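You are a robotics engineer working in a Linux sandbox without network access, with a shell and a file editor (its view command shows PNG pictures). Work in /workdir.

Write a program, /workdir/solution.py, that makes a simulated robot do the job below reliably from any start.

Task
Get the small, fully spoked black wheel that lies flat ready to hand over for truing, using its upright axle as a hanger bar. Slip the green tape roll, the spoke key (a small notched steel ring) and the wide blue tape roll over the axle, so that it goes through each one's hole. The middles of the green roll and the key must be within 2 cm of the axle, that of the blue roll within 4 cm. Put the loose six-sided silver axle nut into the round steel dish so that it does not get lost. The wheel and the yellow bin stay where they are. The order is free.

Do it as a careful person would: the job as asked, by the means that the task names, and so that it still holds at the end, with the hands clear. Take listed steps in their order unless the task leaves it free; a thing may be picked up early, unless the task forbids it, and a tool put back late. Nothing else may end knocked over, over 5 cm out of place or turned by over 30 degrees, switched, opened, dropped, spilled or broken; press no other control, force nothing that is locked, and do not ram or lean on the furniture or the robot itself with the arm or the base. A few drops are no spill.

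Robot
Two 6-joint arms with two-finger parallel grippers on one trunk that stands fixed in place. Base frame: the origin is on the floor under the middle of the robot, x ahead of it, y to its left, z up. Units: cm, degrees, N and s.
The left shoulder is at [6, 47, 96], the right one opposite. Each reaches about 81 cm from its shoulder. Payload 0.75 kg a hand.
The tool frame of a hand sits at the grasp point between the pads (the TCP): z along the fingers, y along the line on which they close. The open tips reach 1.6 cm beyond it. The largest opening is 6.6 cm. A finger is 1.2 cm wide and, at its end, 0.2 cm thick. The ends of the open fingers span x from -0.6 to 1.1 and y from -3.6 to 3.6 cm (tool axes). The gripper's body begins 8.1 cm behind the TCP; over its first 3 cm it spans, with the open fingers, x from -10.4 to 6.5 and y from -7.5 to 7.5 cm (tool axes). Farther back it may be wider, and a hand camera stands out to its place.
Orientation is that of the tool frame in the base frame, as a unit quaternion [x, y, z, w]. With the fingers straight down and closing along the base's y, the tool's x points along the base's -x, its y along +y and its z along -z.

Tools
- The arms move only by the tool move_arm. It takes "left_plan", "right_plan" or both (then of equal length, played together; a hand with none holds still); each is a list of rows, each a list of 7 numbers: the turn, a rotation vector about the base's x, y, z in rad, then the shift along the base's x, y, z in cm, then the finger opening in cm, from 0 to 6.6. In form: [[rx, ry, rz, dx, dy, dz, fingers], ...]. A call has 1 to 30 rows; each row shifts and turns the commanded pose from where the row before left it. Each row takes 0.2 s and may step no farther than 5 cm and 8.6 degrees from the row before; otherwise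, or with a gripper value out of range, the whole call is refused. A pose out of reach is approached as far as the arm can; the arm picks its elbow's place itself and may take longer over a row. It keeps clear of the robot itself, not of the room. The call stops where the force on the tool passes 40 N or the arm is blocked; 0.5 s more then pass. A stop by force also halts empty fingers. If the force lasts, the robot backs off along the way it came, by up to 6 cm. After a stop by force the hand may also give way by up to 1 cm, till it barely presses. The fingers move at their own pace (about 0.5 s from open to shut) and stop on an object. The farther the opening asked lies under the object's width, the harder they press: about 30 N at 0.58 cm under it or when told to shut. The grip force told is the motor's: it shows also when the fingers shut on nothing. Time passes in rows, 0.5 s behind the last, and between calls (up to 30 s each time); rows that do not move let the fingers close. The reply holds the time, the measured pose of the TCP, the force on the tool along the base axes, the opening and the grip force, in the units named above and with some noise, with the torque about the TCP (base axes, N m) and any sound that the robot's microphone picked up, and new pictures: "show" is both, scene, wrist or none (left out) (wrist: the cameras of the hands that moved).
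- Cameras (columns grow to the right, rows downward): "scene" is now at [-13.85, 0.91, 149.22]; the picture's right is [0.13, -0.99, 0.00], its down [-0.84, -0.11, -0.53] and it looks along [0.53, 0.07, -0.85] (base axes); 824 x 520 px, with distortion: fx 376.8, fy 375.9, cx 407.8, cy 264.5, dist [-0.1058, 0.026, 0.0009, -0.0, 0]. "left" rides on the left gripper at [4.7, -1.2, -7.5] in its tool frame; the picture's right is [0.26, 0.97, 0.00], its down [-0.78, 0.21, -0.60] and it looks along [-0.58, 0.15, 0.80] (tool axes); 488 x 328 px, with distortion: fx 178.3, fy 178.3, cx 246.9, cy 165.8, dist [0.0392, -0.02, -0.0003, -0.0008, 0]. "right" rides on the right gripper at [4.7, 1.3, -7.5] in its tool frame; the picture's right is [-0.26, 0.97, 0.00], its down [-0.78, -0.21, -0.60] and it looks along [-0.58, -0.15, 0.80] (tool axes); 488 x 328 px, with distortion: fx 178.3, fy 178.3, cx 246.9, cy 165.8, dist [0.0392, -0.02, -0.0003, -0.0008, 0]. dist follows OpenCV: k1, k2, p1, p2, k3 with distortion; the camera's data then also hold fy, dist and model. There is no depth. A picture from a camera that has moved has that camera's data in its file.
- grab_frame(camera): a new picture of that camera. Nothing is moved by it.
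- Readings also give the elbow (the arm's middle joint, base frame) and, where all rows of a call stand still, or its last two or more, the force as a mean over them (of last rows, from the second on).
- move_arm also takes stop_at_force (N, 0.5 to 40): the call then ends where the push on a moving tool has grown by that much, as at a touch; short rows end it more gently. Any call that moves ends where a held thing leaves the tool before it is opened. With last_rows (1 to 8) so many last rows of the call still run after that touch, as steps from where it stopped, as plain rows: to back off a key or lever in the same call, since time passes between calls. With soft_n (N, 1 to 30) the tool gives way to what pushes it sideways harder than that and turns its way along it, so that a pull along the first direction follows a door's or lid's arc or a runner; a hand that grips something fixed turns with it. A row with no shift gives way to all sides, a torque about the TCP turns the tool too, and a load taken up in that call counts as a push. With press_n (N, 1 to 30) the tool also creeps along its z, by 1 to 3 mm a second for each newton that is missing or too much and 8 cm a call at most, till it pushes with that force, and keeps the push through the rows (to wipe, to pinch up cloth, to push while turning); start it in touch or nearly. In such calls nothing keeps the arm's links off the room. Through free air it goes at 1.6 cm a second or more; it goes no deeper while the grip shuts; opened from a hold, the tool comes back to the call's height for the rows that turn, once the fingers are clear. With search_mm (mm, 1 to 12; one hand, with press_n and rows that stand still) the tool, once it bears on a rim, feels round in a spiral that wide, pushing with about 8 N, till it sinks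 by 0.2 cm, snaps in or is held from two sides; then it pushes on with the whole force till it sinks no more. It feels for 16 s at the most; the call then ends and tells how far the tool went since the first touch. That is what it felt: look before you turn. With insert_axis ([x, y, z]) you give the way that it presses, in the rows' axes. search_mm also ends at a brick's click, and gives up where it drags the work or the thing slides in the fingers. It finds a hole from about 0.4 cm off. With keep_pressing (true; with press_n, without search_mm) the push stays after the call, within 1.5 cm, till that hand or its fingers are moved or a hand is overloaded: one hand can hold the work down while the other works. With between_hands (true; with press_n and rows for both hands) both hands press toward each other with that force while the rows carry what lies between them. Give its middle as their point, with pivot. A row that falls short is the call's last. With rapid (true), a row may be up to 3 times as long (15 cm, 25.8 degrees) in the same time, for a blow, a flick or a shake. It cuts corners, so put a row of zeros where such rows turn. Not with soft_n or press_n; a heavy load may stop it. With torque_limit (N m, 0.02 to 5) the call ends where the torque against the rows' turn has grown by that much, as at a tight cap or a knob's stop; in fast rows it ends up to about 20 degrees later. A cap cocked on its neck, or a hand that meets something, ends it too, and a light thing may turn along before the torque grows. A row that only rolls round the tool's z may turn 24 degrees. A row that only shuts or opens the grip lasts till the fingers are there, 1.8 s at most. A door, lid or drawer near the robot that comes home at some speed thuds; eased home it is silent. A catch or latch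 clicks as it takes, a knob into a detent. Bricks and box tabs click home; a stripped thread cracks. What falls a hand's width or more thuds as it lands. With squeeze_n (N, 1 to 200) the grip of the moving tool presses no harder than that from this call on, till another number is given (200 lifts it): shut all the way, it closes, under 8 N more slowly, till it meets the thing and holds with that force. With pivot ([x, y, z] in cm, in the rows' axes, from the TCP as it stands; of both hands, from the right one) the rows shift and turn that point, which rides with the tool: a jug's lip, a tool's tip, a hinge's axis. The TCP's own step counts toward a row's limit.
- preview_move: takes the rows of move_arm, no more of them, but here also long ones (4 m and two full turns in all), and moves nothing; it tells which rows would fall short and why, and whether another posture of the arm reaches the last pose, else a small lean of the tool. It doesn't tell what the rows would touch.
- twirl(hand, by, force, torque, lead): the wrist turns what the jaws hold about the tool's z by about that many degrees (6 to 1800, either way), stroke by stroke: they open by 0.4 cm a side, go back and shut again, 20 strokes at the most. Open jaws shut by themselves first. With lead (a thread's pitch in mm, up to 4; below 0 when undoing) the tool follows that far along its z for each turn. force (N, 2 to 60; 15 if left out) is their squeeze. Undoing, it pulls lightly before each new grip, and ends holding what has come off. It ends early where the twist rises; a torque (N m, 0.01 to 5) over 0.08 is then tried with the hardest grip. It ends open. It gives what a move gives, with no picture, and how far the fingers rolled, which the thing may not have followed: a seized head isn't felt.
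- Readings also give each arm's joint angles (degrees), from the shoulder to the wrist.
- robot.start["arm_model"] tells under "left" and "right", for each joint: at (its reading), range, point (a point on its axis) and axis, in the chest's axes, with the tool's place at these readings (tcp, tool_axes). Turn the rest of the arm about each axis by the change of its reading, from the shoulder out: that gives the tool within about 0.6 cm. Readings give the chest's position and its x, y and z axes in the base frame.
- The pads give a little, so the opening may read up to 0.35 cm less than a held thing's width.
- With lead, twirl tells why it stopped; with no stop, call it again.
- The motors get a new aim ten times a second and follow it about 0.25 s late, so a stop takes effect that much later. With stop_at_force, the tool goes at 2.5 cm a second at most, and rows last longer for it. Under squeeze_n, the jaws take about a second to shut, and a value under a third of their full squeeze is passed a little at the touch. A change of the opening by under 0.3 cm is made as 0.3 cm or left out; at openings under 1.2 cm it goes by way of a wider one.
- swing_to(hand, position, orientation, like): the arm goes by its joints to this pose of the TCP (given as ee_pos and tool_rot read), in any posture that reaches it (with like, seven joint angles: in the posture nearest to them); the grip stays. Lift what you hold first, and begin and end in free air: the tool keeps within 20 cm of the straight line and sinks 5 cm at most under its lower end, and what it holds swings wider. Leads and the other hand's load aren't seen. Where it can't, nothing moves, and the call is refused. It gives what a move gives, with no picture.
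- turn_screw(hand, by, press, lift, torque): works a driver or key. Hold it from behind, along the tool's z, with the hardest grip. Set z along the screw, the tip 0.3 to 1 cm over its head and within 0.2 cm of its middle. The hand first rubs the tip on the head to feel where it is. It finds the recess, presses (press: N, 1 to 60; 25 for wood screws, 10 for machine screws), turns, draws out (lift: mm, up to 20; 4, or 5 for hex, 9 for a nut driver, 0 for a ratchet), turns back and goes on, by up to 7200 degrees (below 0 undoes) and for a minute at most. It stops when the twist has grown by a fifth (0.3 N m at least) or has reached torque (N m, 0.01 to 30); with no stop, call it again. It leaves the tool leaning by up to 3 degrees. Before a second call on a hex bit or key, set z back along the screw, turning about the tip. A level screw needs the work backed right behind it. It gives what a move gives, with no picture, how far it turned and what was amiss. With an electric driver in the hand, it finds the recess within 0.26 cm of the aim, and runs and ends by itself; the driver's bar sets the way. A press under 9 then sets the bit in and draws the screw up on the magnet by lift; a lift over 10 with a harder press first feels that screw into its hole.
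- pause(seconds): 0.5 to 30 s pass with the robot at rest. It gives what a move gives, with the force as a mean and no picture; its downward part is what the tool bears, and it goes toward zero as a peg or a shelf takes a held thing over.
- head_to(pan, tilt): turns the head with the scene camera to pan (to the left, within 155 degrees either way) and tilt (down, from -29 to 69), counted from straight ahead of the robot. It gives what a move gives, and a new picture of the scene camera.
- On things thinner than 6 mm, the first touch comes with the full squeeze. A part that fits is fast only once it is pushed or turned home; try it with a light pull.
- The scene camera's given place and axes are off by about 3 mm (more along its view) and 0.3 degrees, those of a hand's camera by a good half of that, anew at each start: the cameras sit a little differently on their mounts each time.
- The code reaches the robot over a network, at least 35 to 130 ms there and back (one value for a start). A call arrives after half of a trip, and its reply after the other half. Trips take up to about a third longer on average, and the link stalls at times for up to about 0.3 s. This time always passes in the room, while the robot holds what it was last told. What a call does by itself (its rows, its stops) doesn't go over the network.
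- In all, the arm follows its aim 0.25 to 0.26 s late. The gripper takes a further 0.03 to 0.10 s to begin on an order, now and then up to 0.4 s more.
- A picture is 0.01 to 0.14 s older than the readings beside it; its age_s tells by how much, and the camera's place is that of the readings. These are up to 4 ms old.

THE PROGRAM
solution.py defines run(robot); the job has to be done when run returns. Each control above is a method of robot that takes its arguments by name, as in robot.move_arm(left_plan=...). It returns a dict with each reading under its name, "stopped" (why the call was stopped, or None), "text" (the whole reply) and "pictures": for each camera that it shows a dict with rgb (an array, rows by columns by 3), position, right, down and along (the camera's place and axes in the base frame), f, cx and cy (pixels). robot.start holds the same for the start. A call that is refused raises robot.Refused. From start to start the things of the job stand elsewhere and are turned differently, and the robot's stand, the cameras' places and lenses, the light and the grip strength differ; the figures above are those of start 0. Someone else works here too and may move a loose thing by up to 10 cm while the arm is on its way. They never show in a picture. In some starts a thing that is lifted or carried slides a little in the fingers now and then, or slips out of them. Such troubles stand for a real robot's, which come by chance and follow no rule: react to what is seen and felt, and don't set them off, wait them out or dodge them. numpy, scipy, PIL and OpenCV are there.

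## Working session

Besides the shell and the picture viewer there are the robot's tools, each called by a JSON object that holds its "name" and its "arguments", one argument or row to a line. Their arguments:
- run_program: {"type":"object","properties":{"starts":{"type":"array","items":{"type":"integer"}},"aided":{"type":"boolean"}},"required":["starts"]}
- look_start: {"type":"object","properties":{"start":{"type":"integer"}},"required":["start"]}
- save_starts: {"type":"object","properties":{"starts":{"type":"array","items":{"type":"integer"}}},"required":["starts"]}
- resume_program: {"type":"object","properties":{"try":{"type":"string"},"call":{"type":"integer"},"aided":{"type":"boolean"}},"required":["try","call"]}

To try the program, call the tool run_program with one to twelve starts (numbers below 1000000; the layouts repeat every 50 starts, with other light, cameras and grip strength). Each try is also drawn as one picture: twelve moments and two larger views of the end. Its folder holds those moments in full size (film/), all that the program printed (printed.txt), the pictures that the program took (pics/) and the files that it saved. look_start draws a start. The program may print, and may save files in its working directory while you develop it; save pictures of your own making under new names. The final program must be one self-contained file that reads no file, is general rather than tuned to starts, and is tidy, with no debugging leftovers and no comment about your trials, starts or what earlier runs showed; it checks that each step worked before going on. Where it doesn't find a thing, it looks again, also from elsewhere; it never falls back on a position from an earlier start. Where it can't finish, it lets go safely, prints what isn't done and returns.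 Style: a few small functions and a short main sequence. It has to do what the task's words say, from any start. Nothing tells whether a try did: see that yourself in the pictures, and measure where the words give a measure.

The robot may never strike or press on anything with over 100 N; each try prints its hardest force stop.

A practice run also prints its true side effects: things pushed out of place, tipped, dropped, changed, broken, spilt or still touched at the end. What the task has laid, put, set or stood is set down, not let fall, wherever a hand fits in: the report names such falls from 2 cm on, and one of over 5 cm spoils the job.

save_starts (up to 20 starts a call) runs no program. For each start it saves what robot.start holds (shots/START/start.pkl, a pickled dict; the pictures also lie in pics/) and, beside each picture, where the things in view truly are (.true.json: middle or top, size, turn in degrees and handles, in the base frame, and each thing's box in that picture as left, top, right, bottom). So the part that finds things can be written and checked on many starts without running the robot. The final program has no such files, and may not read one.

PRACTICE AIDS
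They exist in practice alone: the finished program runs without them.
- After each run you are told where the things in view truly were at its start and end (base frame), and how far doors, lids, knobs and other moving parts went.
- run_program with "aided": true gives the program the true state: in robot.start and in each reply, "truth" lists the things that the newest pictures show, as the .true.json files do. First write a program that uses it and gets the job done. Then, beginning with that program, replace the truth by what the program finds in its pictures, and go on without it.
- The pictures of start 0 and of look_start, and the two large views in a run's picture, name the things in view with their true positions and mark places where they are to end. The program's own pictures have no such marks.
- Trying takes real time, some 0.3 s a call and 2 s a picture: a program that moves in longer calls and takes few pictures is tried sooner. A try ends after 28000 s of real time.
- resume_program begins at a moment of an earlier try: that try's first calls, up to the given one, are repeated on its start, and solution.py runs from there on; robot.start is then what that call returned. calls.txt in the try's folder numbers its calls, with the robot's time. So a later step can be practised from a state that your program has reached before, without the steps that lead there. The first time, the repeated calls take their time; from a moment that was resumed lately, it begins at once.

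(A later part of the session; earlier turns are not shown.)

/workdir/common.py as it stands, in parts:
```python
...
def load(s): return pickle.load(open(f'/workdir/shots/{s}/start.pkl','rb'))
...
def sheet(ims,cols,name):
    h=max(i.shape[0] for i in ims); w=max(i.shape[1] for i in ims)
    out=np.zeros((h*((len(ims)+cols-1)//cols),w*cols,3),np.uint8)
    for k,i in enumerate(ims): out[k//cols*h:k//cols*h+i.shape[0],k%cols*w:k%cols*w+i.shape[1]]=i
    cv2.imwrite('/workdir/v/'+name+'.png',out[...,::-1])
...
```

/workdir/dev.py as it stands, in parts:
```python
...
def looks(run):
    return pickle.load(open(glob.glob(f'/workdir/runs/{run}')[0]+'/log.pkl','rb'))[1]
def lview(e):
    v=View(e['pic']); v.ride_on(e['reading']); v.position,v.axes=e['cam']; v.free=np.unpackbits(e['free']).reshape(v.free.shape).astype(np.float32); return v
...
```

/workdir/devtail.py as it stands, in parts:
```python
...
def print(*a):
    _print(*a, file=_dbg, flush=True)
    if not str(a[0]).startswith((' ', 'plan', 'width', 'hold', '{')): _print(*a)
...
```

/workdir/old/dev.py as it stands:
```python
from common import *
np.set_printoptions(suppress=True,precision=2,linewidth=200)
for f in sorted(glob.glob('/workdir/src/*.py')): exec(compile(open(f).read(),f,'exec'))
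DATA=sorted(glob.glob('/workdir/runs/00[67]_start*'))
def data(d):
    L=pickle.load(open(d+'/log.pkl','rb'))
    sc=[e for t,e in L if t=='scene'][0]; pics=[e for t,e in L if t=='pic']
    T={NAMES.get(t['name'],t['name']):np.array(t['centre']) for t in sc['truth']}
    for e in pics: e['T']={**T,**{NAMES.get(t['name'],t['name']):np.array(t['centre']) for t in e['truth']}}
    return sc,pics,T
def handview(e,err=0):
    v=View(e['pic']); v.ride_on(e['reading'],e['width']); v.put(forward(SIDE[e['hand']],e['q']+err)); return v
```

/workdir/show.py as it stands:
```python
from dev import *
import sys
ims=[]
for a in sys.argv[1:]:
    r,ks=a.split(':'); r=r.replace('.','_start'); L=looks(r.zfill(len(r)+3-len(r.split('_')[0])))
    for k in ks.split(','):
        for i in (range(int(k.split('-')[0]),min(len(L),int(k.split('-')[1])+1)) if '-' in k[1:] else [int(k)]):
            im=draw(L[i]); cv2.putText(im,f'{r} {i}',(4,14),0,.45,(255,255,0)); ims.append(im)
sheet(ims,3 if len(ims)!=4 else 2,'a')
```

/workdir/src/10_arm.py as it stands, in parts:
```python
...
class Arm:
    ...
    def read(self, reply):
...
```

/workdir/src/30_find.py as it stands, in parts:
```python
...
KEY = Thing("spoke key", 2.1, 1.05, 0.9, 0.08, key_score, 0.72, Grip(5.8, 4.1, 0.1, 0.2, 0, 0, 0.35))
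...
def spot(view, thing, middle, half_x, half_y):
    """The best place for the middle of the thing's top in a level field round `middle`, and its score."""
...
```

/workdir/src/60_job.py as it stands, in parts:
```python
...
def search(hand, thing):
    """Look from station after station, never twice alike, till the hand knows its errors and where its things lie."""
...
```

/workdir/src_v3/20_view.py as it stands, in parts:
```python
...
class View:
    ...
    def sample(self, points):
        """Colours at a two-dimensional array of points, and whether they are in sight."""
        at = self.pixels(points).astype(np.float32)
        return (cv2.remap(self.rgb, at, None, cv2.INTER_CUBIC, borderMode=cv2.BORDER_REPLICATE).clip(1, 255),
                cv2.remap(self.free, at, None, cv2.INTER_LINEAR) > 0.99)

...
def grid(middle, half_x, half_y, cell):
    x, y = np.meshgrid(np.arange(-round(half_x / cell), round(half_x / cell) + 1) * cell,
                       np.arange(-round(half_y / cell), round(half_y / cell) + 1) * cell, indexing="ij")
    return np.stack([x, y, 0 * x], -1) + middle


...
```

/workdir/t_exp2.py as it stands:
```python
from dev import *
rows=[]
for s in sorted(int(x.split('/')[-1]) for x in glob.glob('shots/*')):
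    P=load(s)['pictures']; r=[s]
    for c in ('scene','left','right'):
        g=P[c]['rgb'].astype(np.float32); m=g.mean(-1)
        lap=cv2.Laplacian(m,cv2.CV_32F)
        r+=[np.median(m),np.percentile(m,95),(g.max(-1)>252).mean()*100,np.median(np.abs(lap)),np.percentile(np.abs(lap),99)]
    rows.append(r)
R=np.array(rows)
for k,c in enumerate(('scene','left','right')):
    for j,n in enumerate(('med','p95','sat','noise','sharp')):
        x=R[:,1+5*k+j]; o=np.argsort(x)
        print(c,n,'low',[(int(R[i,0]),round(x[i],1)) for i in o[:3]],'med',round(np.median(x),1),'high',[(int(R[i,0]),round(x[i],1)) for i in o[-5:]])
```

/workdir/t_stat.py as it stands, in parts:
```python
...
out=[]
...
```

{"name": "save_starts", "arguments": {
  "starts": [200,201,202,203,204,205,206,207,208,209,210,211,212,213,214,215,216,217,218,219]
}}

```text
shots/200: start.pkl, pics/000_scene.true.json, pics/000_right.true.json, pics/000_left.true.json
shots/201: start.pkl, pics/000_scene.true.json, pics/000_right.true.json, pics/000_left.true.json
shots/202: start.pkl, pics/000_scene.true.json, pics/000_right.true.json, pics/000_left.true.json
shots/203: start.pkl, pics/000_scene.true.json, pics/000_right.true.json, pics/000_left.true.json
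shots/204: start.pkl, pics/000_scene.true.json, pics/000_right.true.json, pics/000_left.true.json
shots/205: start.pkl, pics/000_scene.true.json, pics/000_right.true.json, pics/000_left.true.json
shots/206: start.pkl, pics/000_scene.true.json, pics/000_right.true.json, pics/000_left.true.json
shots/207: start.pkl, pics/000_scene.true.json, pics/000_right.true.json, pics/000_left.true.json
shots/208: start.pkl, pics/000_scene.true.json, pics/000_right.true.json, pics/000_left.true.json
shots/209: start.pkl, pics/000_scene.true.json, pics/000_right.true.json, pics/000_left.true.json
shots/210: start.pkl, pics/000_scene.true.json, pics/000_right.true.json, pics/000_left.true.json
shots/211: start.pkl, pics/000_scene.true.json, pics/000_right.true.json, pics/000_left.true.json
shots/212: start.pkl, pics/000_scene.true.json, pics/000_right.true.json, pics/000_left.true.json
shots/213: start.pkl, pics/000_scene.true.json, pics/000_right.true.json, pics/000_left.true.json
shots/214: start.pkl, pics/000_scene.true.json, pics/000_right.true.json, pics/000_left.true.json
shots/215: start.pkl, pics/000_scene.true.json, pics/000_right.true.json, pics/000_left.true.json
shots/216: start.pkl, pics/000_scene.true.json, pics/000_right.true.json, pics/000_left.true.json
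shots/217: start.pkl, pics/000_scene.true.json, pics/000_right.true.json, pics/000_left.true.json
shots/218: start.pkl, pics/000_scene.true.json, pics/000_right.true.json, pics/000_left.true.json
shots/219: start.pkl, pics/000_scene.true.json, pics/000_right.true.json, pics/000_left.true.json
```

{"name": "save_starts", "arguments": {
  "starts": [220,221,222,223,224,225,226,227,228,229,230,231,232,233,234,235,236,237,238,239]
}}

```text
shots/220: start.pkl, pics/000_scene.true.json, pics/000_right.true.json, pics/000_left.true.json
shots/221: start.pkl, pics/000_scene.true.json, pics/000_right.true.json, pics/000_left.true.json
shots/222: start.pkl, pics/000_scene.true.json, pics/000_right.true.json, pics/000_left.true.json
shots/223: start.pkl, pics/000_scene.true.json, pics/000_right.true.json, pics/000_left.true.json
shots/224: start.pkl, pics/000_scene.true.json, pics/000_right.true.json, pics/000_left.true.json
shots/225: start.pkl, pics/000_scene.true.json, pics/000_right.true.json, pics/000_left.true.json
shots/226: start.pkl, pics/000_scene.true.json, pics/000_right.true.json, pics/000_left.true.json
shots/227: start.pkl, pics/000_scene.true.json, pics/000_right.true.json, pics/000_left.true.json
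shots/228: start.pkl, pics/000_scene.true.json, pics/000_right.true.json, pics/000_left.true.json
shots/229: start.pkl, pics/000_scene.true.json, pics/000_right.true.json, pics/000_left.true.json
shots/230: start.pkl, pics/000_scene.true.json, pics/000_right.true.json, pics/000_left.true.json
shots/231: start.pkl, pics/000_scene.true.json, pics/000_right.true.json, pics/000_left.true.json
shots/232: start.pkl, pics/000_scene.true.json, pics/000_right.true.json, pics/000_left.true.json
shots/233: start.pkl, pics/000_scene.true.json, pics/000_right.true.json, pics/000_left.true.json
shots/234: start.pkl, pics/000_scene.true.json, pics/000_right.true.json, pics/000_left.true.json
shots/235: start.pkl, pics/000_scene.true.json, pics/000_right.true.json, pics/000_left.true.json
shots/236: start.pkl, pics/000_scene.true.json, pics/000_right.true.json, pics/000_left.true.json
shots/237: start.pkl, pics/000_scene.true.json, pics/000_right.true.json, pics/000_left.true.json
shots/238: start.pkl, pics/000_scene.true.json, pics/000_right.true.json, pics/000_left.true.json
shots/239: start.pkl, pics/000_scene.true.json, pics/000_right.true.json, pics/000_left.true.json
```

{"name": "save_starts", "arguments": {
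  "starts": [250,251,252,253,254,255,256,257,258,259,260,261,262,263,264,265,266,267,268,269]
}}

```text
shots/250: start.pkl, pics/000_scene.true.json, pics/000_right.true.json, pics/000_left.true.json
shots/251: start.pkl, pics/000_scene.true.json, pics/000_right.true.json, pics/000_left.true.json
shots/252: start.pkl, pics/000_scene.true.json, pics/000_right.true.json, pics/000_left.true.json
shots/253: start.pkl, pics/000_scene.true.json, pics/000_right.true.json, pics/000_left.true.json
shots/254: start.pkl, pics/000_scene.true.json, pics/000_right.true.json, pics/000_left.true.json
shots/255: start.pkl, pics/000_scene.true.json, pics/000_right.true.json, pics/000_left.true.json
shots/256: start.pkl, pics/000_scene.true.json, pics/000_right.true.json, pics/000_left.true.json
shots/257: start.pkl, pics/000_scene.true.json, pics/000_right.true.json, pics/000_left.true.json
shots/258: start.pkl, pics/000_scene.true.json, pics/000_right.true.json, pics/000_left.true.json
shots/259: start.pkl, pics/000_scene.true.json, pics/000_right.true.json, pics/000_left.true.json
shots/260: start.pkl, pics/000_scene.true.json, pics/000_right.true.json, pics/000_left.true.json
shots/261: start.pkl, pics/000_scene.true.json, pics/000_right.true.json, pics/000_left.true.json
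shots/262: start.pkl, pics/000_scene.true.json, pics/000_right.true.json, pics/000_left.true.json
shots/263: start.pkl, pics/000_scene.true.json, pics/000_right.true.json, pics/000_left.true.json
shots/264: start.pkl, pics/000_scene.true.json, pics/000_right.true.json, pics/000_left.true.json
shots/265: start.pkl, pics/000_scene.true.json, pics/000_right.true.json, pics/000_left.true.json
shots/266: start.pkl, pics/000_scene.true.json, pics/000_right.true.json, pics/000_left.true.json
shots/267: start.pkl, pics/000_scene.true.json, pics/000_right.true.json, pics/000_left.true.json
shots/268: start.pkl, pics/000_scene.true.json, pics/000_right.true.json, pics/000_left.true.json
shots/269: start.pkl, pics/000_scene.true.json, pics/000_right.true.json, pics/000_left.true.json
```

```bash
cd /workdir; python3 t_exp2.py | sed 's/np.float64//g'
```

```text
scene med low [(21, (58.7)), (22, (62.3)), (76, (65.0))] med 89.3 high [(35, (118.0)), (105, (118.3)), (179, (120.3)), (16, (131.7)), (175, (195.3))]
scene p95 low [(21, (113.3)), (22, (127.0)), (128, (131.0))] med 165.3 high [(16, (210.3)), (264, (211.3)), (208, (217.7)), (35, (228.0)), (175, (255.0))]
scene sat low [(4, (0.0)), (22, (0.0)), (21, (0.0))] med 0.1 high [(187, (4.7)), (264, (4.8)), (179, (4.8)), (35, (6.5)), (175, (39.2))]
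scene noise low [(176, (2.3)), (214, (2.3)), (125, (2.3))] med 4.0 high [(159, (6.7)), (182, (6.7)), (34, (7.0)), (113, (7.0)), (158, (7.0))]
scene sharp low [(176, (47.0)), (251, (53.0)), (266, (55.7))] med 93.7 high [(225, (156.7)), (16, (157.3)), (127, (160.3)), (264, (167.0)), (175, (181.0))]
left med low [(76, (40.7)), (226, (53.3)), (252, (56.0))] med 78.8 high [(112, (124.3)), (116, (128.0)), (224, (130.3)), (253, (132.0)), (3, (140.3))]
left p95 low [(76, (89.7)), (226, (121.7)), (162, (122.3))] med 156.7 high [(234, (222.0)), (253, (228.7)), (3, (233.7)), (24, (239.7)), (224, (253.7))]
left sat low [(9, (0.0)), (31, (0.0)), (17, (0.0))] med 0.1 high [(14, (6.0)), (175, (6.6)), (3, (7.1)), (224, (8.6)), (112, (9.4))]
left noise low [(233, (2.0)), (82, (2.0)), (257, (2.3))] med 3.7 high [(66, (6.3)), (28, (6.3)), (261, (6.7)), (36, (6.7)), (254, (7.0))]
left sharp low [(130, (25.0)), (238, (26.7)), (167, (26.7))] med 62.9 high [(155, (146.8)), (14, (148.7)), (223, (155.1)), (109, (156.0)), (112, (184.3))]
right med low [(133, (50.3)), (31, (50.7)), (131, (52.7))] med 78.8 high [(105, (111.3)), (238, (112.0)), (258, (113.3)), (12, (114.0)), (58, (221.3))]
right p95 low [(11, (120.7)), (131, (120.7)), (133, (123.0))] med 157.0 high [(35, (195.0)), (222, (201.3)), (21, (205.7)), (12, (210.0)), (58, (255.0))]
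right sat low [(1, (0.0)), (2, (0.0)), (6, (0.0))] med 0.0 high [(250, (5.2)), (222, (5.5)), (21, (6.6)), (12, (10.9)), (58, (46.6))]
right noise low [(3, (2.0)), (211, (2.0)), (215, (2.3))] med 3.7 high [(29, (6.3)), (251, (6.3)), (102, (6.3)), (219, (6.3)), (111, (6.7))]
right sharp low [(154, (26.7)), (124, (27.0)), (131, (27.7))] med 70.2 high [(125, (146.7)), (72, (153.0)), (222, (155.3)), (163, (161.7)), (108, (174.0))]
```

```bash
cd /workdir; python3 -c "
from dev import *
sheet([load(s)['pictures'][c]['rgb'] for s,c in ((175,'scene'),(224,'left'))],2,'a')
"
```

```text
(no output)
```

View /workdir/v/a.png

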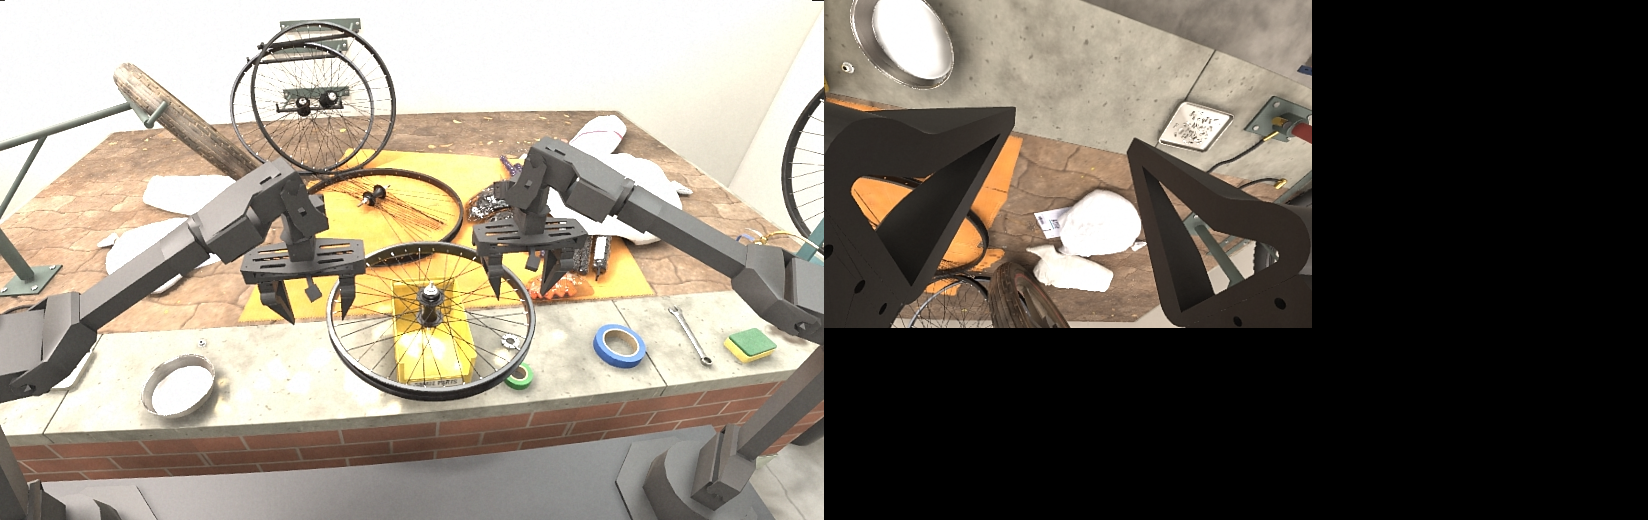

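```bash
cd /workdir; grep -n -v '^       \|^  look' runs/024_start58/dbg.txt | head -90 | cut -c1-170; grep -c '^  look' runs/024_start58/dbg.txt
```

```text
10:plan blue tape roll [60.  37.  -4.6] 3.17
14:again: the blue tape roll is not where it was
15:plan blue tape roll [60.  37.   4.6] 4.09
25:again: the blue tape roll is not where it was
65:again: the blue tape roll is not in sight
105:again: the blue tape roll is not in sight
145:again: the blue tape roll is not in sight
185:again: the blue tape roll is not in sight
225:again: the blue tape roll is not in sight
265:again: the blue tape roll is not in sight
305:plan green tape roll [75 45  0] 0.5
315:  !! call 304 stopped in row 5 (right hand): the force on the tool passed its limit at 41 N (the readings are from after the stop); the commanded pose is now the meas
316:again: right arm stopped: stopped in row 5 (right hand): the force on the tool passed its limit at 41 N (the readings are from after the stop); the commanded pose is 
353:plan green tape roll [110  41   0] 0.31
366:width 5.95 [-0.04 -0.07  0.04]
370:hold [ 0.01 -0.06 -0.02] top-W [  0.1   -0.27 104.58]
374:hold [-0.    0.    0.04] top-W [  0.23   0.05 103.17]
378:hold [ 0.03  0.02 -0.02] top-W [  0.09  -0.   100.16]
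379:hold at rest [ 0.08 -0.02  0.04]
384:hold: hangs green tape roll False
385:again: the green tape roll is not seen on the axle
390:hold: hangs green tape roll False
430:again: the green tape roll is not in sight
435:hold: hangs green tape roll False
475:again: the green tape roll is not in sight
480:hold: hangs green tape roll False
520:again: the green tape roll is not in sight
525:hold: hangs green tape roll False
565:again: the green tape roll is not in sight
570:hold: hangs green tape roll False
610:again: the green tape roll is not in sight
615:hold: hangs green tape roll False
655:again: the green tape roll is not in sight
695:plan spoke key [80 31  0] 2.11
708:width 3.99 [-0.02  0.01  0.09]
712:hold at rest [-0.19  0.03 -0.02]
713:again: the spoke key sat badly in the fingers
718:hold: hangs spoke key False
758:plan spoke key [70 31  0] 2.08
771:  !! call 770 stopped in row 1 (right hand): the force on the tool passed its limit at 61 N (the readings are from after the stop); the commanded pose is now the meas
772:again: right arm stopped: stopped in row 1 (right hand): the force on the tool passed its limit at 61 N (the readings are from after the stop); the commanded pose is 
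777:hold: hangs spoke key False
817:plan spoke key [85 31  0] 2.07
830:width 3.95 [-0.    0.06  0.08]
834:hold at rest [-0.04  0.06  0.01]
835:again: the spoke key sat badly in the fingers
840:hold: hangs spoke key False
880:plan spoke key [65 31  0] 2.12
893:width 4.06 [-0.1  -0.12  0.01]
897:hold at rest [-0.14 -0.01 -0.02]
898:again: the spoke key sat badly in the fingers
903:hold: hangs spoke key False
943:plan spoke key [80 31  0] 2.04
956:width 3.95 [-0.02 -0.02  0.08]
957:  !! call 972 stopped in row 4 (right hand): the held thing left the tool; the commanded pose is now the measured one | []
958:again: right arm stopped: stopped in row 4 (right hand): the held thing left the tool; the commanded pose is now the measured one
959:hold at rest [ -0.22   0.21 -14.86]
964:hold: hangs spoke key False
1004:plan spoke key [85 31  0] 2.06
1017:width 4.03 [-0.02 -0.03  0.13]
1021:hold [-0.25  1.75 -0.15] top-W [  1.71  -1.   103.34]
1025:hold at rest [-0.09  0.06  0.01]
1026:again: the spoke key sat badly in the fingers
1031:hold: hangs spoke key False
1071:plan spoke key [85 31  0] 2.1
1084:width 3.92 [-0.1  -0.02 -0.  ]
1088:hold at rest [-0.04  0.11 -0.06]
1089:again: the spoke key sat badly in the fingers
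1094:hold: hangs spoke key False
1134:plan spoke key [85 31  0] 1.99
1147:width 3.88 [-0.06 -0.05  0.04]
1151:hold [ 0.11 -1.48  0.06] top-W [ -1.13   0.46 103.45]
1155:  !! call 1186 stopped in row 5 (right hand): the held thing left the tool; the commanded pose is now the measured one | []
1156:again: right arm stopped: stopped in row 5 (right hand): the held thing left the tool; the commanded pose is now the measured one
1157:hold at rest [-0.25 -0.16  0.08]
1197:plan blue tape roll [60.  37.   4.6] 3.16
1207:again: the blue tape roll is not where it was
1247:again: the blue tape roll is not in sight
1287:again: the blue tape roll is not in sight
1327:again: the blue tape roll is not in sight
1367:again: the blue tape roll is not in sight
1407:plan blue tape roll [60.  37.   4.6] 3.18
1417:again: the blue tape roll is not where it was
1457:plan blue tape roll [60.  37.   4.6] 3.17
1467:again: the blue tape roll is not where it was
1507:plan blue tape roll [60.  37.   4.6] 3.18
1517:again: the blue tape roll is not where it was
1522:hold: hangs green tape roll False
1562:again: the green tape roll is not in sight
1567:hold: hangs green tape roll False
745
```

```bash
cd /workdir; sed -n '303,317p;366,384p;705,713p;758,772p' runs/024_start58/dbg.txt | cut -c1-220
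```

```text
       true W [ 45. -10.] {'green': ([0.0, -14.4, 78.9], 0, -51.0), 'key': ([-3.0, -23.9, 78.4], 0, 88.0), 'blue': ([-7.7, -41.7, 79.2], 0, 21.0)}
       sees {'green': [-0.2, -14.3, 79.9]}
plan green tape roll [75 45  0] 0.5
  look 98 r t=572 tcp-W [ -3.01 -24.9   86.12] w 6.61 F 6 matched 1 rim False
       true W [ 45. -10.] {'green': ([0.0, -14.4, 78.9], 0, -51.0), 'key': ([-3.0, -23.9, 78.4], 0, 88.0), 'blue': ([-7.7, -41.7, 79.2], 0, 21.0)}
       sees {'green': [-0.2, -14.2, 79.9], 'key': [-3.2, -23.7, 78.9]}
  look 99 r t=576 tcp-W [ -3.06 -24.79  81.05] w 6.61 F 7 matched 0 rim False
       true W [ 45. -10.] {'green': ([0.0, -14.4, 78.9], 0, -51.0), 'key': ([-3.0, -23.9, 78.4], 0, 88.0), 'blue': ([-7.7, -41.7, 79.2], 0, 21.0)}
       sees {'green': [-0.2, -14.2, 79.9], 'key': [-3.2, -23.7, 78.9]}
  look 100 r t=582 tcp-W [ -0.25 -19.67  81.06] w 6.61 F 35 matched 0 rim False
       true W [ 45. -10.] {'green': ([0.0, -14.4, 78.9], 0, -51.0), 'key': ([-3.0, -23.9, 78.4], 0, 88.0), 'blue': ([-5.2, -36.6, 79.3], 0, 21.0)}
       sees {'green': [-0.1, -14.3, 80.0], 'key': [-3.2, -23.7, 78.9]}
  !! call 304 stopped in row 5 (right hand): the force on the tool passed its limit at 41 N (the readings are from after the stop); the commanded pose is now the measured one | []
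again: right arm stopped: stopped in row 5 (right hand): the force on the tool passed its limit at 41 N (the readings are from after the stop); the commanded pose is now the measured one
  look 101 r t=596 tcp-W [ -2.56 -38.91  96.89] w 6.61 F 13 matched 0 rim False
width 5.95 [-0.04 -0.07  0.04]
  look 117 r t=701 tcp-W [ -0.08  -1.1  104.03] w 5.88 F 12 matched 0 rim True
       held est [  0.17  -0.28 103.61]
       true W [ 45. -10.] {'green': ([0.1, 0.0, 103.5], 1, -89.0), 'key': ([-3.0, -23.9, 78.4], 0, 88.0), 'blue': ([-5.0, -36.2, 79.2], 0, 21.0)}
hold [ 0.01 -0.06 -0.02] top-W [  0.1   -0.27 104.58]
  look 118 r t=704 tcp-W [  0.05  -0.8  102.65] w 5.88 F 6 matched 0 rim True
       held est [  0.24   0.04 102.24]
       true W [ 45. -10.] {'green': ([0.3, 0.3, 102.1], 1, -89.0), 'key': ([-3.0, -23.9, 78.4], 0, 88.0), 'blue': ([-5.0, -36.2, 79.2], 0, 21.0)}
hold [-0.    0.    0.04] top-W [  0.23   0.05 103.17]
  look 119 r t=710 tcp-W [-0.12 -0.86 99.61] w 5.88 F 7 matched 0 rim True
       held est [ 0.08  0.   99.18]
       true W [ 45. -10.] {'green': ([0.1, 0.2, 99.0], 1, -89.0), 'key': ([-3.0, -23.9, 78.4], 0, 88.0), 'blue': ([-5.0, -36.2, 79.2], 0, 21.0)}
hold [ 0.03  0.02 -0.02] top-W [  0.09  -0.   100.16]
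hold at rest [ 0.08 -0.02  0.04]
  look 120 r t=717 tcp-W [ -1.67  -1.05 106.  ] w 6.61 F 20 matched 0 rim True
       true W [ 45. -10.] {'green': ([0.3, 0.3, 97.8], 19, -88.0), 'key': ([-3.0, -23.9, 78.4], 0, 88.0), 'blue': ([-5.0, -36.2, 79.2], 0, 21.0)}
  look 121 r t=720 tcp-W [ -1.89  -2.94 108.11] w 6.61 F 19 matched 0 rim True
       true W [ 45. -10.] {'green': ([0.3, 0.3, 97.8], 19, -88.0), 'key': ([-3.0, -23.9, 78.4], 0, 88.0), 'blue': ([-5.0, -36.2, 79.2], 0, 21.0)}
hold: hangs green tape roll False
  look 228 r t=1296 tcp-W [ -3.12 -24.33  79.82] w 5.81 F 8 matched 0 rim False
       true W [ 45. -10.] {'green': ([0.3, 0.3, 97.8], 19, -88.0), 'key': ([-3.0, -23.9, 78.4], 0, 88.0), 'blue': ([-5.0, -36.2, 79.2], 0, 21.0)}
       sees {'key': [-3.1, -23.7, 78.9]}
width 3.99 [-0.02  0.01  0.09]
  look 229 r t=1309 tcp-W [ -0.04  -0.89 104.01] w 3.92 F 17 matched 0 rim True
       held est [  0.11  -0.31 102.89]
       true W [ 45. -10.] {'green': ([0.3, 0.3, 97.8], 19, -88.0), 'key': ([-0.1, -0.1, 102.9], 1, 79.0), 'blue': ([-5.0, -36.2, 79.2], 0, 21.0)}
hold at rest [-0.19  0.03 -0.02]
again: the spoke key sat badly in the fingers
plan spoke key [70 31  0] 2.08
  look 245 r t=1410 tcp-W [ -3.17 -24.28  86.32] w 6.61 F 8 matched 1 rim False
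       true W [ 45. -10.] {'green': ([0.3, 0.3, 97.8], 19, -88.0), 'key': ([-3.2, -24.0, 78.4], 0, 81.0), 'blue': ([-5.0, -36.2, 79.2], 0, 21.0)}
       sees {'key': [-3.3, -23.7, 78.9]}
  look 246 r t=1414 tcp-W [ -3.79 -24.54  81.17] w 5.81 F 6 matched 0 rim False
       true W [ 45. -10.] {'green': ([0.3, 0.3, 97.8], 19, -88.0), 'key': ([-3.2, -24.0, 78.4], 0, 81.0), 'blue': ([-5.0, -36.2, 79.2], 0, 21.0)}
       sees {'key': [-3.2, -23.7, 78.9]}
  look 247 r t=1417 tcp-W [ -3.86 -25.18  79.8 ] w 5.81 F 6 matched 0 rim False
       true W [ 45. -10.] {'green': ([0.3, 0.3, 97.8], 19, -88.0), 'key': ([-3.2, -24.0, 78.4], 0, 81.0), 'blue': ([-5.0, -36.2, 79.2], 0, 21.0)}
       sees {'key': [-3.2, -23.7, 78.9]}
  look 248 r t=1419 tcp-W [ -3.56 -24.28  79.73] w 5.81 F 13 matched 0 rim False
       true W [ 45. -10.] {'green': ([0.3, 0.3, 97.8], 19, -88.0), 'key': ([-3.2, -24.0, 78.4], 0, 81.0), 'blue': ([-5.0, -36.2, 79.2], 0, 21.0)}
       sees {'key': [-3.2, -23.7, 78.9]}
  !! call 770 stopped in row 1 (right hand): the force on the tool passed its limit at 61 N (the readings are from after the stop); the commanded pose is now the measured one | []
again: right arm stopped: stopped in row 1 (right hand): the force on the tool passed its limit at 61 N (the readings are from after the stop); the commanded pose is now the measured one
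```

```bash
cd /workdir; awk '/^--- 76[7-9] |^--- 77[01] /{p=1} /^--- 772 /{p=0} p' runs/024_start58/texts.txt | grep -i '^---\|right_ee\|right_ft\|right_width\|stopped' | cut -c1-200; echo; grep -n -B14 -A6 '!! call' runs/024_start55/dbg.txt | cut -c1-220; python3 show.py 24.58:119-121,229,248,100
```

```text
--- 767 move_arm [-0.    0.   -0.   -0.02  0.   -0.11 11.6 ] n=2
right_ee_pos: [42.24, -35.36, 79.91]
right_ft_force: [-13.2, -8.9, 20.1]
right_width: 5.92
--- 768 move_arm [-0.    0.   -0.   -0.02  0.   -0.11 11.6 ] n=2
right_ee_pos: [42.25, -35.36, 79.91]
right_ft_force: [-14.1, -8.2, 22.9]
right_width: 5.92
--- 769 move_arm [-0.    0.   -0.   -0.02  0.   -0.11 11.6 ] n=2
right_ee_pos: [42.28, -35.37, 79.91]
right_ft_force: [-15.1, -9.3, 27.3]
right_width: 5.98
--- 770 move_arm [0. 0. 0. 0. 0. 0. 0.] n=4
right_ee_pos: [42.11, -35.09, 79.99]
right_ft_force: [2.9, 1.2, 1.4]
right_width: 4.93
stopped in row 1 (right hand): the force on the tool passed its limit at 61 N (the readings are from after the stop); the commanded pose is now the measured one
--- 771 move_arm [ 0.01 -0.01  0.   -0.25 -0.93  0.75  0.  ] n=3
right_ee_pos: [41.76, -35.99, 80.03]
right_ft_force: [12.5, 2.1, -2.9]
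right_width: 3.99

17-again: the blue tape roll is not where it was
18-plan blue tape roll [60.  31.  -4.6] 2.79
19-  look 5 r t=41 tcp-W [ -5.6  -52.99  85.96] w 6.59 F 11 matched 1 rim False
20-       true W [40. -5.] {'green': ([-6.0, -31.7, 78.9], 0, -80.0), 'key': ([6.1, -21.5, 78.4], 0, 41.0), 'blue': ([-9.5, -51.3, 79.2], 0, 5.0)}
21-       sees {'blue': [-9.7, -51.0, 80.5]}
22-  look 6 r t=43 tcp-W [ -5.64 -52.96  84.24] w 4.0 F 6 matched 1 rim False
23-       true W [40. -5.] {'green': ([-6.0, -31.7, 78.9], 0, -80.0), 'key': ([6.1, -21.5, 78.4], 0, 41.0), 'blue': ([-9.5, -51.3, 79.2], 0, 5.0)}
24-       sees {'blue': [-9.7, -51.0, 80.5]}
25-  look 7 r t=46 tcp-W [ -5.64 -53.13  82.92] w 4.0 F 6 matched 1 rim False
26-       true W [40. -5.] {'green': ([-6.0, -31.7, 78.9], 0, -80.0), 'key': ([6.1, -21.5, 78.4], 0, 41.0), 'blue': ([-9.5, -51.3, 79.2], 0, 5.0)}
27-       sees {'blue': [-9.7, -51.0, 80.5]}
28-  look 8 r t=48 tcp-W [ -5.65 -53.08  82.92] w 4.0 F 11 matched 1 rim False
29-       true W [40. -5.] {'green': ([-6.0, -31.7, 78.9], 0, -80.0), 'key': ([6.1, -21.5, 78.4], 0, 41.0), 'blue': ([-9.5, -51.3, 79.2], 0, 5.0)}
30-       sees {'blue': [-9.7, -51.0, 80.5]}
31:  !! call 30 stopped in row 1 (right hand): the force on the tool passed its limit at 40 N (the readings are from after the stop); the commanded pose is now the measured one | []
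32-again: right arm stopped: stopped in row 1 (right hand): the force on the tool passed its limit at 40 N (the readings are from after the stop); the commanded pose is now the measured one
33-plan blue tape roll [60.  31.  -4.6] 2.78
34-  look 9 r t=56 tcp-W [ -5.36 -53.23  86.3 ] w 6.59 F 4 matched 1 rim False
35-       true W [40. -5.] {'green': ([-6.0, -31.7, 78.9], 0, -80.0), 'key': ([6.1, -21.5, 78.4], 0, 41.0), 'blue': ([-9.1, -50.6, 79.2], 0, 0.0)}
36-       sees {'blue': [-9.3, -50.3, 80.5]}
37-  look 10 r t=59 tcp-W [ -5.   -52.58  84.68] w 4.0 F 7 matched 1 rim False
```

View /workdir/v/a.png

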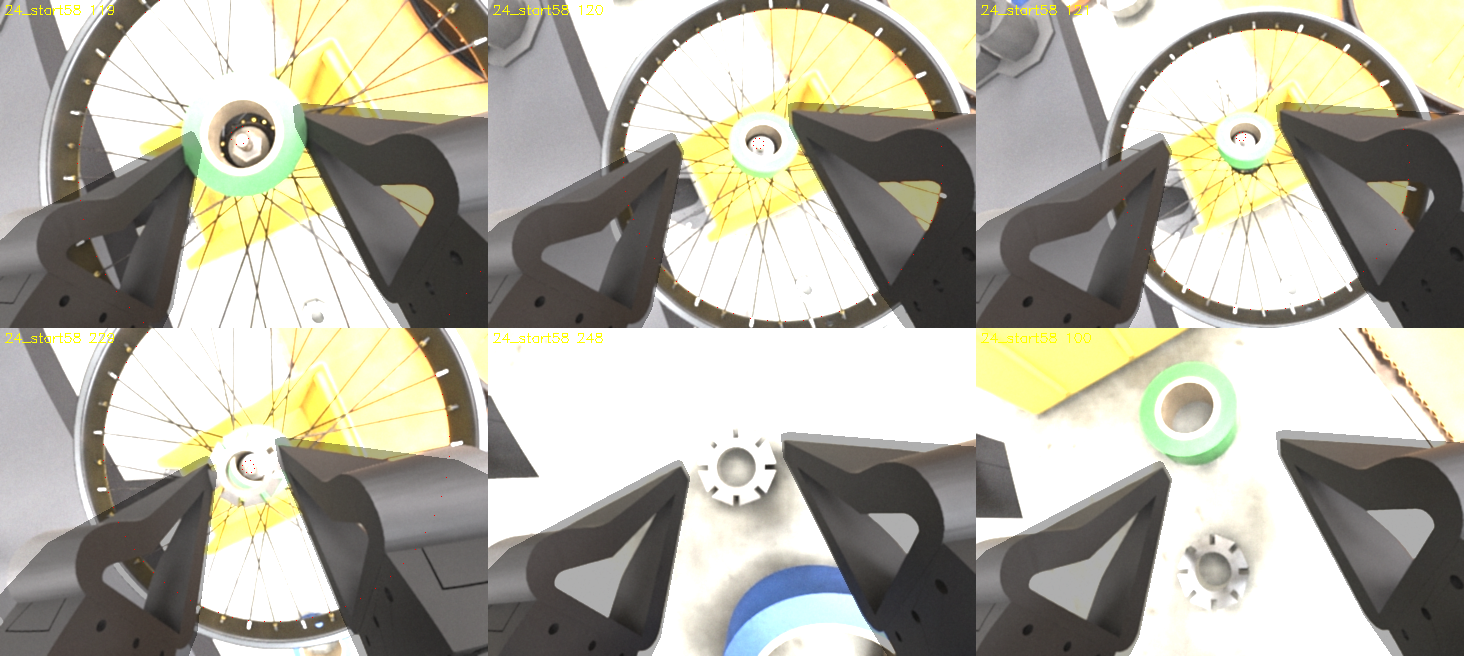

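```bash
cd /workdir; awk '/^--- 2[5-9] |^--- 3[01] /{p=1} /^--- 32 /{p=0} p' runs/024_start55/texts.txt | grep -i '^---\|right_ee\|right_ft\|right_width\|stopped' | cut -c1-200; sed -n '37,50p' runs/024_start55/dbg.txt | cut -c1-200; python3 show.py 24.55:7-12
```

```text
--- 25 move_arm [-0.    0.   -0.   -0.01 -0.07 -1.53 16.  ] n=4
right_ee_pos: [35.47, -59.63, 83.49]
right_ft_force: [1.7, -0.7, 6.7]
right_width: 4.0
--- 26 move_arm [0. 0. 0. 0. 0. 0. 4.] n=1
right_ee_pos: [35.45, -59.63, 83.47]
right_ft_force: [1.4, -0.5, 6.3]
right_width: 4.0
--- 27 move_arm [-0.02 -0.02  0.    0.33 -0.09  0.98  8.  ] n=2
right_ee_pos: [35.45, -59.6, 83.45]
right_ft_force: [5.8, -6.6, -8.8]
right_width: 4.0
--- 28 move_arm [0. 0. 0. 0. 0. 0. 4.] n=1
right_ee_pos: [35.45, -59.6, 83.46]
right_ft_force: [5.7, -5.7, -8.0]
right_width: 4.0
--- 29 move_arm [ 0.01  0.03 -0.   -0.35  0.13 -4.45 32.  ] n=8
right_ee_pos: [35.45, -59.67, 80.13]
right_ft_force: [1.3, -3.1, 5.7]
right_width: 4.0
--- 30 move_arm [0. 0. 0. 0. 0. 0. 0.] n=4
right_ee_pos: [35.44, -59.58, 80.14]
right_ft_force: [-3.1, 2.1, 0.8]
right_width: 1.94
stopped in row 1 (right hand): the force on the tool passed its limit at 40 N (the readings are from after the stop); the commanded pose is now the measured one
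--- 31 move_arm [-0.02 -0.04  0.02  0.67 -0.15  7.81  0.  ] n=4
right_ee_pos: [35.96, -59.59, 86.97]
right_ft_force: [-0.1, -0.7, -10.1]
right_width: 1.89
  look 10 r t=59 tcp-W [ -5.   -52.58  84.68] w 4.0 F 7 matched 1 rim False
       true W [40. -5.] {'green': ([-6.0, -31.7, 78.9], 0, -80.0), 'key': ([6.1, -21.5, 78.4], 0, 41.0), 'blue': ([-9.1, -50.6, 79.2], 0, 0.0)}
       sees {'blue': [-9.3, -50.3, 80.5]}
  look 11 r t=62 tcp-W [ -5.1  -52.4   83.06] w 4.0 F 6 matched 1 rim False
       true W [40. -5.] {'green': ([-6.0, -31.7, 78.9], 0, -80.0), 'key': ([6.1, -21.5, 78.4], 0, 41.0), 'blue': ([-9.1, -50.6, 79.2], 0, 0.0)}
       sees {'blue': [-9.3, -50.3, 80.5]}
  look 12 r t=64 tcp-W [ -5.25 -52.4   82.97] w 4.0 F 7 matched 1 rim False
       true W [40. -5.] {'green': ([-6.0, -31.7, 78.9], 0, -80.0), 'key': ([6.1, -21.5, 78.4], 0, 41.0), 'blue': ([-9.1, -50.6, 79.2], 0, 0.0)}
       sees {'blue': [-9.3, -50.3, 80.5]}
width 1.73 [0.12 0.01 0.1 ]
  look 13 r t=79 tcp-W [  4.44  -1.14 104.35] w 1.73 F 23 matched 0 rim True
       held est [ -0.18  -0.32 103.87]
       true W [40. -5.] {'green': ([-6.0, -31.7, 78.9], 0, -80.0), 'key': ([6.1, -21.5, 78.4], 0, 41.0), 'blue': ([0.2, 0.1, 104.1], 2, 9.0)}
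hold [0.45 0.14 0.1 ] top-W [  0.07   0.1  105.26]
```

View /workdir/v/a.png

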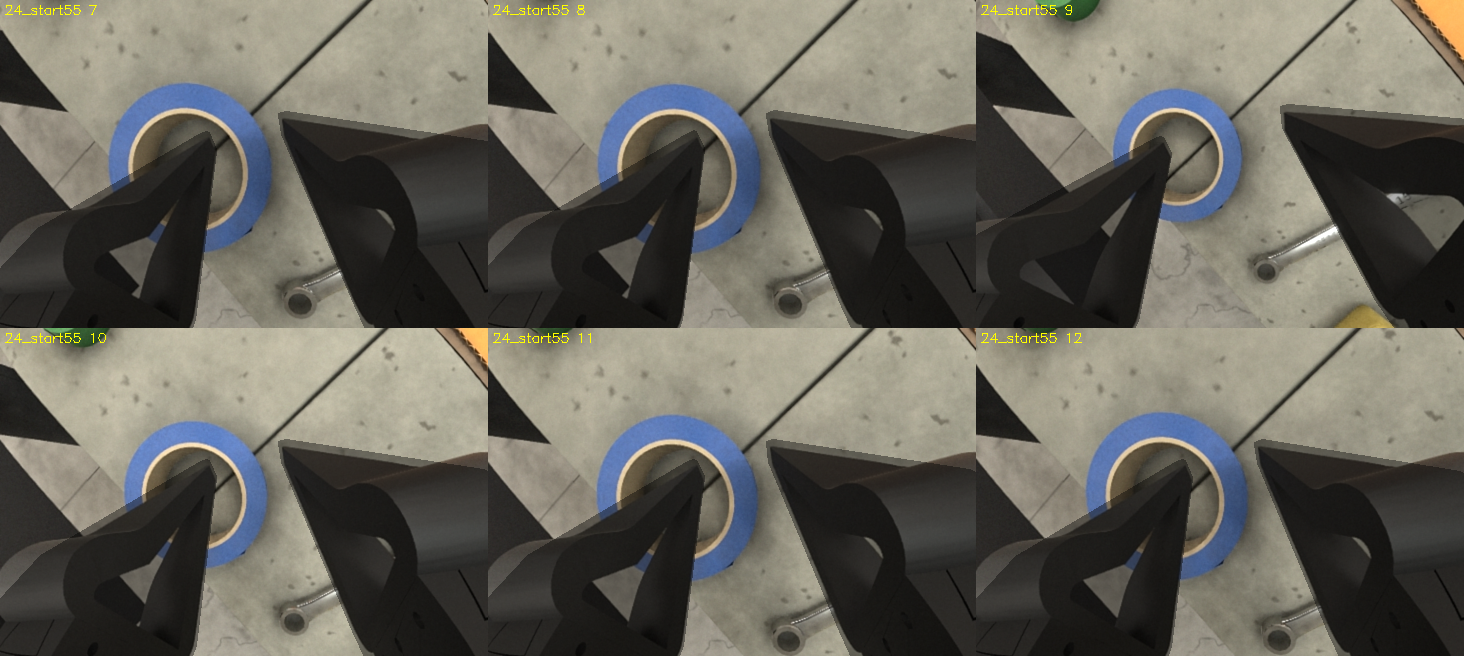

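```bash
cd /workdir; cp -r src src_v4; cat > t_grip.py <<'E'
import re,glob,sys,numpy as np
for d in sorted(sum((glob.glob(f'runs/{r}_start*') for r in sys.argv[1:]),[])):
    B=open(d+'/texts.txt').read().split('--- ')[1:]; out=[]
    for i,b in enumerate(B):
        if re.match(r'\d+ move_arm \[0\. 0\. 0\. 0\. 0\. 0\. 0\.\] n=4',b):
            for h in ('right','left'):
                w=[float(re.search(h+r'_width: (\S+)',x).group(1)) for x in (B[i-1],b)]
                if abs(w[0]-w[1])>.2:
                    F=[eval(re.search(h+r'_ft_force: (\[.*?\])',x).group(1))[2] for x in (B[i-1],b)]
                    k=0
                    while B[i-1-k].split('\n')[0].endswith('n=2'): k+=1
                    out.append(f"{w[1]:.1f}:{F[0]:.0f}/{F[1]:.0f}s{k}"+('!' if 'stopped in' in b else ''))
    print(d[5:],' '.join(out))
E
python3 t_grip.py 023 024; cat t_stat.py
```

```text
023_start24 1.8:7/7s0 6.0:6/7s0 3.9:11/10s4 0.5:5/4s0 1.2:5/6s1 0.5:5/3s0
023_start31 1.9:6/10s0 6.1:8/9s1 4.1:6/8s5 1.2:8/5s1
023_start32 2.1:7/5s0 6.0:6/4s2 4.0:8/9s1 1.4:6/4s1
023_start33 2.0:5/8s0 6.0:9/8s1 4.0:8/10s5 1.2:3/5s3
023_start34 1.8:-5/0s1 6.0:12/12s1 4.0:8/8s4 1.2:9/5s1
023_start35 2.1:7/9s0 5.9:-8/-0s2 3.9:7/6s1 1.2:8/5s1
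023_start36 2.0:7/7s0 6.1:5/7s1 4.1:7/5s1 3.9:5/5s0 0.3:6/4s0 1.4:6/5s1 0.2:5/4s0
023_start37 2.1:6/7s0 6.0:8/10s1 4.1:7/5s2 1.4:8/8s1
023_start38 2.0:7/6s0 6.1:7/8s4 4.1:12/12s1 4.1:4/8s2 1.4:6/8s1
023_start60 2.0:6/6s0 6.0:7/6s0 4.0:-7/0s3 1.4:7/5s1
023_start61 1.9:6/7s0 6.0:5/3s1 5.9:4/6s1 3.9:6/5s1 1.4:8/8s1
023_start80 1.9:4/6s0 6.1:7/6s1 4.1:13/10s5 1.2:7/4s1
024_start39 2.0:5/7s0 6.0:5/5s2 4.1:7/8s1 1.2:-8/0s4
024_start50 2.1:6/10s0 6.0:-8/0s2 4.0:5/4s1 4.1:3/4s3 1.4:7/7s1
024_start51 1.9:-9/-0s2 5.9:6/6s4 4.0:8/9s5 1.2:5/6s1
024_start52 2.0:6/7s0 6.1:10/7s1 4.1:5/5s1 1.2:4/5s2
024_start53 2.1:6/7s0 6.0:6/8s1 4.0:6/6s1 1.2:5/4s1
024_start54 2.1:6/5s0 6.1:5/7s1 4.0:7/7s4 1.2:5/6s0
024_start55 1.9:6/1s0! 1.7:5/7s0 6.0:6/6s2 3.9:8/9s1 1.4:6/5s1
024_start56 2.1:-9/-2s2 6.1:7/7s1 4.1:7/7s5 1.4:-5/-0s2
024_start57 2.1:-8/-0s1 6.0:8/5s1 4.1:6/7s4 1.4:5/5s1
024_start58 6.0:5/6s2 4.0:5/3s1 4.9:27/1s5! 4.0:6/6s1 4.1:8/6s1 4.0:10/7s1 4.0:8/7s1 3.9:5/5s1 3.9:5/6s1 4.0:13/11s5 4.0:10/10s1 1.4:4/6s2
024_start59 2.1:6/9s0 6.0:6/6s4 4.1:6/5s2 1.4:6/6s2
024_start62 2.0:6/7s0 6.0:5/3s2 6.0:4/4s3 4.1:2/4s2 1.2:8/10s1
from dev import *
import sys
TH={'blue':BLUE,'green':GREEN,'key':KEY,'nut':NUT,'dish':DISH}
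out=[]
for d in sorted(sum((glob.glob(f'/workdir/runs/{p}') for p in sys.argv[2:]),[])):
    L=pickle.load(open(d+'/log.pkl','rb'))[1]; last={}; W=None
    for e in L:
        if 'wheel' in e['truth']: W=np.array(e['truth']['wheel']['centre'])
    for i,e in enumerate(L):
        v=lview(e); side=SIDE[e['hand']]; off=np.r_[(e['wheel']-W)[:2],0]
        for n in [n for n in (('nut','dish') if side<0 else ('blue','green','key')) if n in os.environ.get('ONLY',n)]:
            t=TH[n]
            if t.name not in e['places']: continue
            held=e['held'] and e['held'][0]==t.name
            if held: continue
            middle=np.array([(e['front']+e['back'])/2,e['wheel'][1]-43*side,LEDGE+t.height])
            rim=round((t.radius+1)/t.cell)
            P=grid(middle,(e['back']-e['front'])/2+1+rim*t.cell,36+rim*t.cell,t.cell)
            rgb,seen=v.sample(P)
            if seen.sum()<50: continue
            sc=t.score(rgb,seen.astype(np.float32),t.cell,t)[rim:-rim,rim:-rim]; P=P[rim:-rim,rim:-rim]
            tr=e['truth'].get(n); tp=None; dist=np.full(sc.shape,99.)
            if tr: last[n]=tr
            if n in last:
                c=np.array(last[n]['centre'])+off; dist=np.hypot(P[...,0]-c[0],P[...,1]-c[1])
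            if tr and tr['centre'][2]<83 and (dist<.7).any(): tp=sc[dist<.7].max()
            far=np.where(dist>2.5,sc,-9); k=np.unravel_index(far.argmax(),far.shape)
            out.append(dict(run=d.split('/')[-1],i=i,n=n,tp=tp,fp=far[k],fpat=(P[k]-e['wheel']*[1,1,0]).round(1),tcp=(e['pose'][0]-e['wheel']*[1,1,0]).round(1),c=None if not tr else (c-e['wheel']*[1,1,0]).round(1),w=e['width'],held=e['held'] and e['held'][0]))
pickle.dump(out,open(sys.argv[1],'wb'))
```

```bash
cd /workdir; python3 - <<'E'
from dev import *
F=pickle.load(open('runs/024_start58/fol.pkl','rb'))
for f in F:
    if 764<=f['call']<=770: print(f['call'],f['miss'],f['F'])
L=looks('024_start58'); ims=[]
for i,e in enumerate(L):
    if e['held'] and e['held'][0]=='spoke key':
        v=lview(e); p,R=e['pose']; c=p+R@e['held'][1]
        tr=np.array(e['truth']['key']['centre'])-np.array([45,-10,0])+e['wheel']*[1,1,0]
        print(i,'prior-true',c-tr,[ (lambda r:((r[0]-tr).round(1).tolist(),round(r[1],2)))(spot(v,KEY,c,h,h)) for h in (2,.7)], (v.rgb.min(-1)>250).mean().round(2))
        ims.append(cv2.resize(v.sample(grid(c,4,4,.04))[0].astype(np.uint8),None,fx=1,fy=1))
sheet(ims,6,'a')
E
```

```text
765 [-0.08  0.    0.25] [-13.1, -6.9, 17.2]
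766 [-0.06 -0.01  0.24] [-16.8, -8.3, 19.5]
767 [-0.06 -0.01  0.24] [-13.2, -8.9, 20.1]
768 [-0.05 -0.01  0.24] [-14.1, -8.2, 22.9]
769 [-0.02 -0.01  0.24] [-15.1, -9.3, 27.3]
229 prior-true [ 0.21 -0.2   0.44] [([2.2, -1.7, 0.4], np.float64(0.39)), ([-0.1, 0.4, 0.4], np.float64(0.17))] 0.18
268 prior-true [-0.02 -0.1   0.61] [([1.3, -2.0, 0.6], np.float64(0.38)), ([0.1, -0.1, 0.6], np.float64(0.2))] 0.14
288 prior-true [ 0.4  -0.21  0.55] [([1.4, -2.3, 0.6], np.float64(0.3)), ([0.0, -0.1, 0.6], np.float64(0.22))] 0.17
327 prior-true [-0.01 -0.06  0.44] [([1.6, -0.8, 0.4], np.float64(0.53)), ([-0.6, 0.0, 0.4], np.float64(0.22))] 0.12
328 prior-true [ 1.57 -0.82  0.41] [([1.4, -1.2, 0.4], np.float64(0.47)), ([1.4, -1.2, 0.4], np.float64(0.47))] 0.14
348 prior-true [ 0.14 -0.05  0.76] [([-1.3, 0.4, 0.8], np.float64(0.5)), ([-0.1, -0.1, 0.8], np.float64(0.22))] 0.16
368 prior-true [ 0.07 -0.14  0.85] [([-1.3, 0.4, 0.9], np.float64(0.51)), ([-0.1, -0.5, 0.9], np.float64(0.21))] 0.17
369 prior-true [-1.38  0.37  0.99] [([-1.9, -0.0, 1.0], np.float64(0.5)), ([-1.9, -0.0, 1.0], np.float64(0.5))] 0.16
625 prior-true [-0.08  0.1   0.33] [([-1.3, -0.6, 0.3], np.float64(0.32)), ([-0.2, 0.7, 0.3], np.float64(0.24))] 0.16
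```

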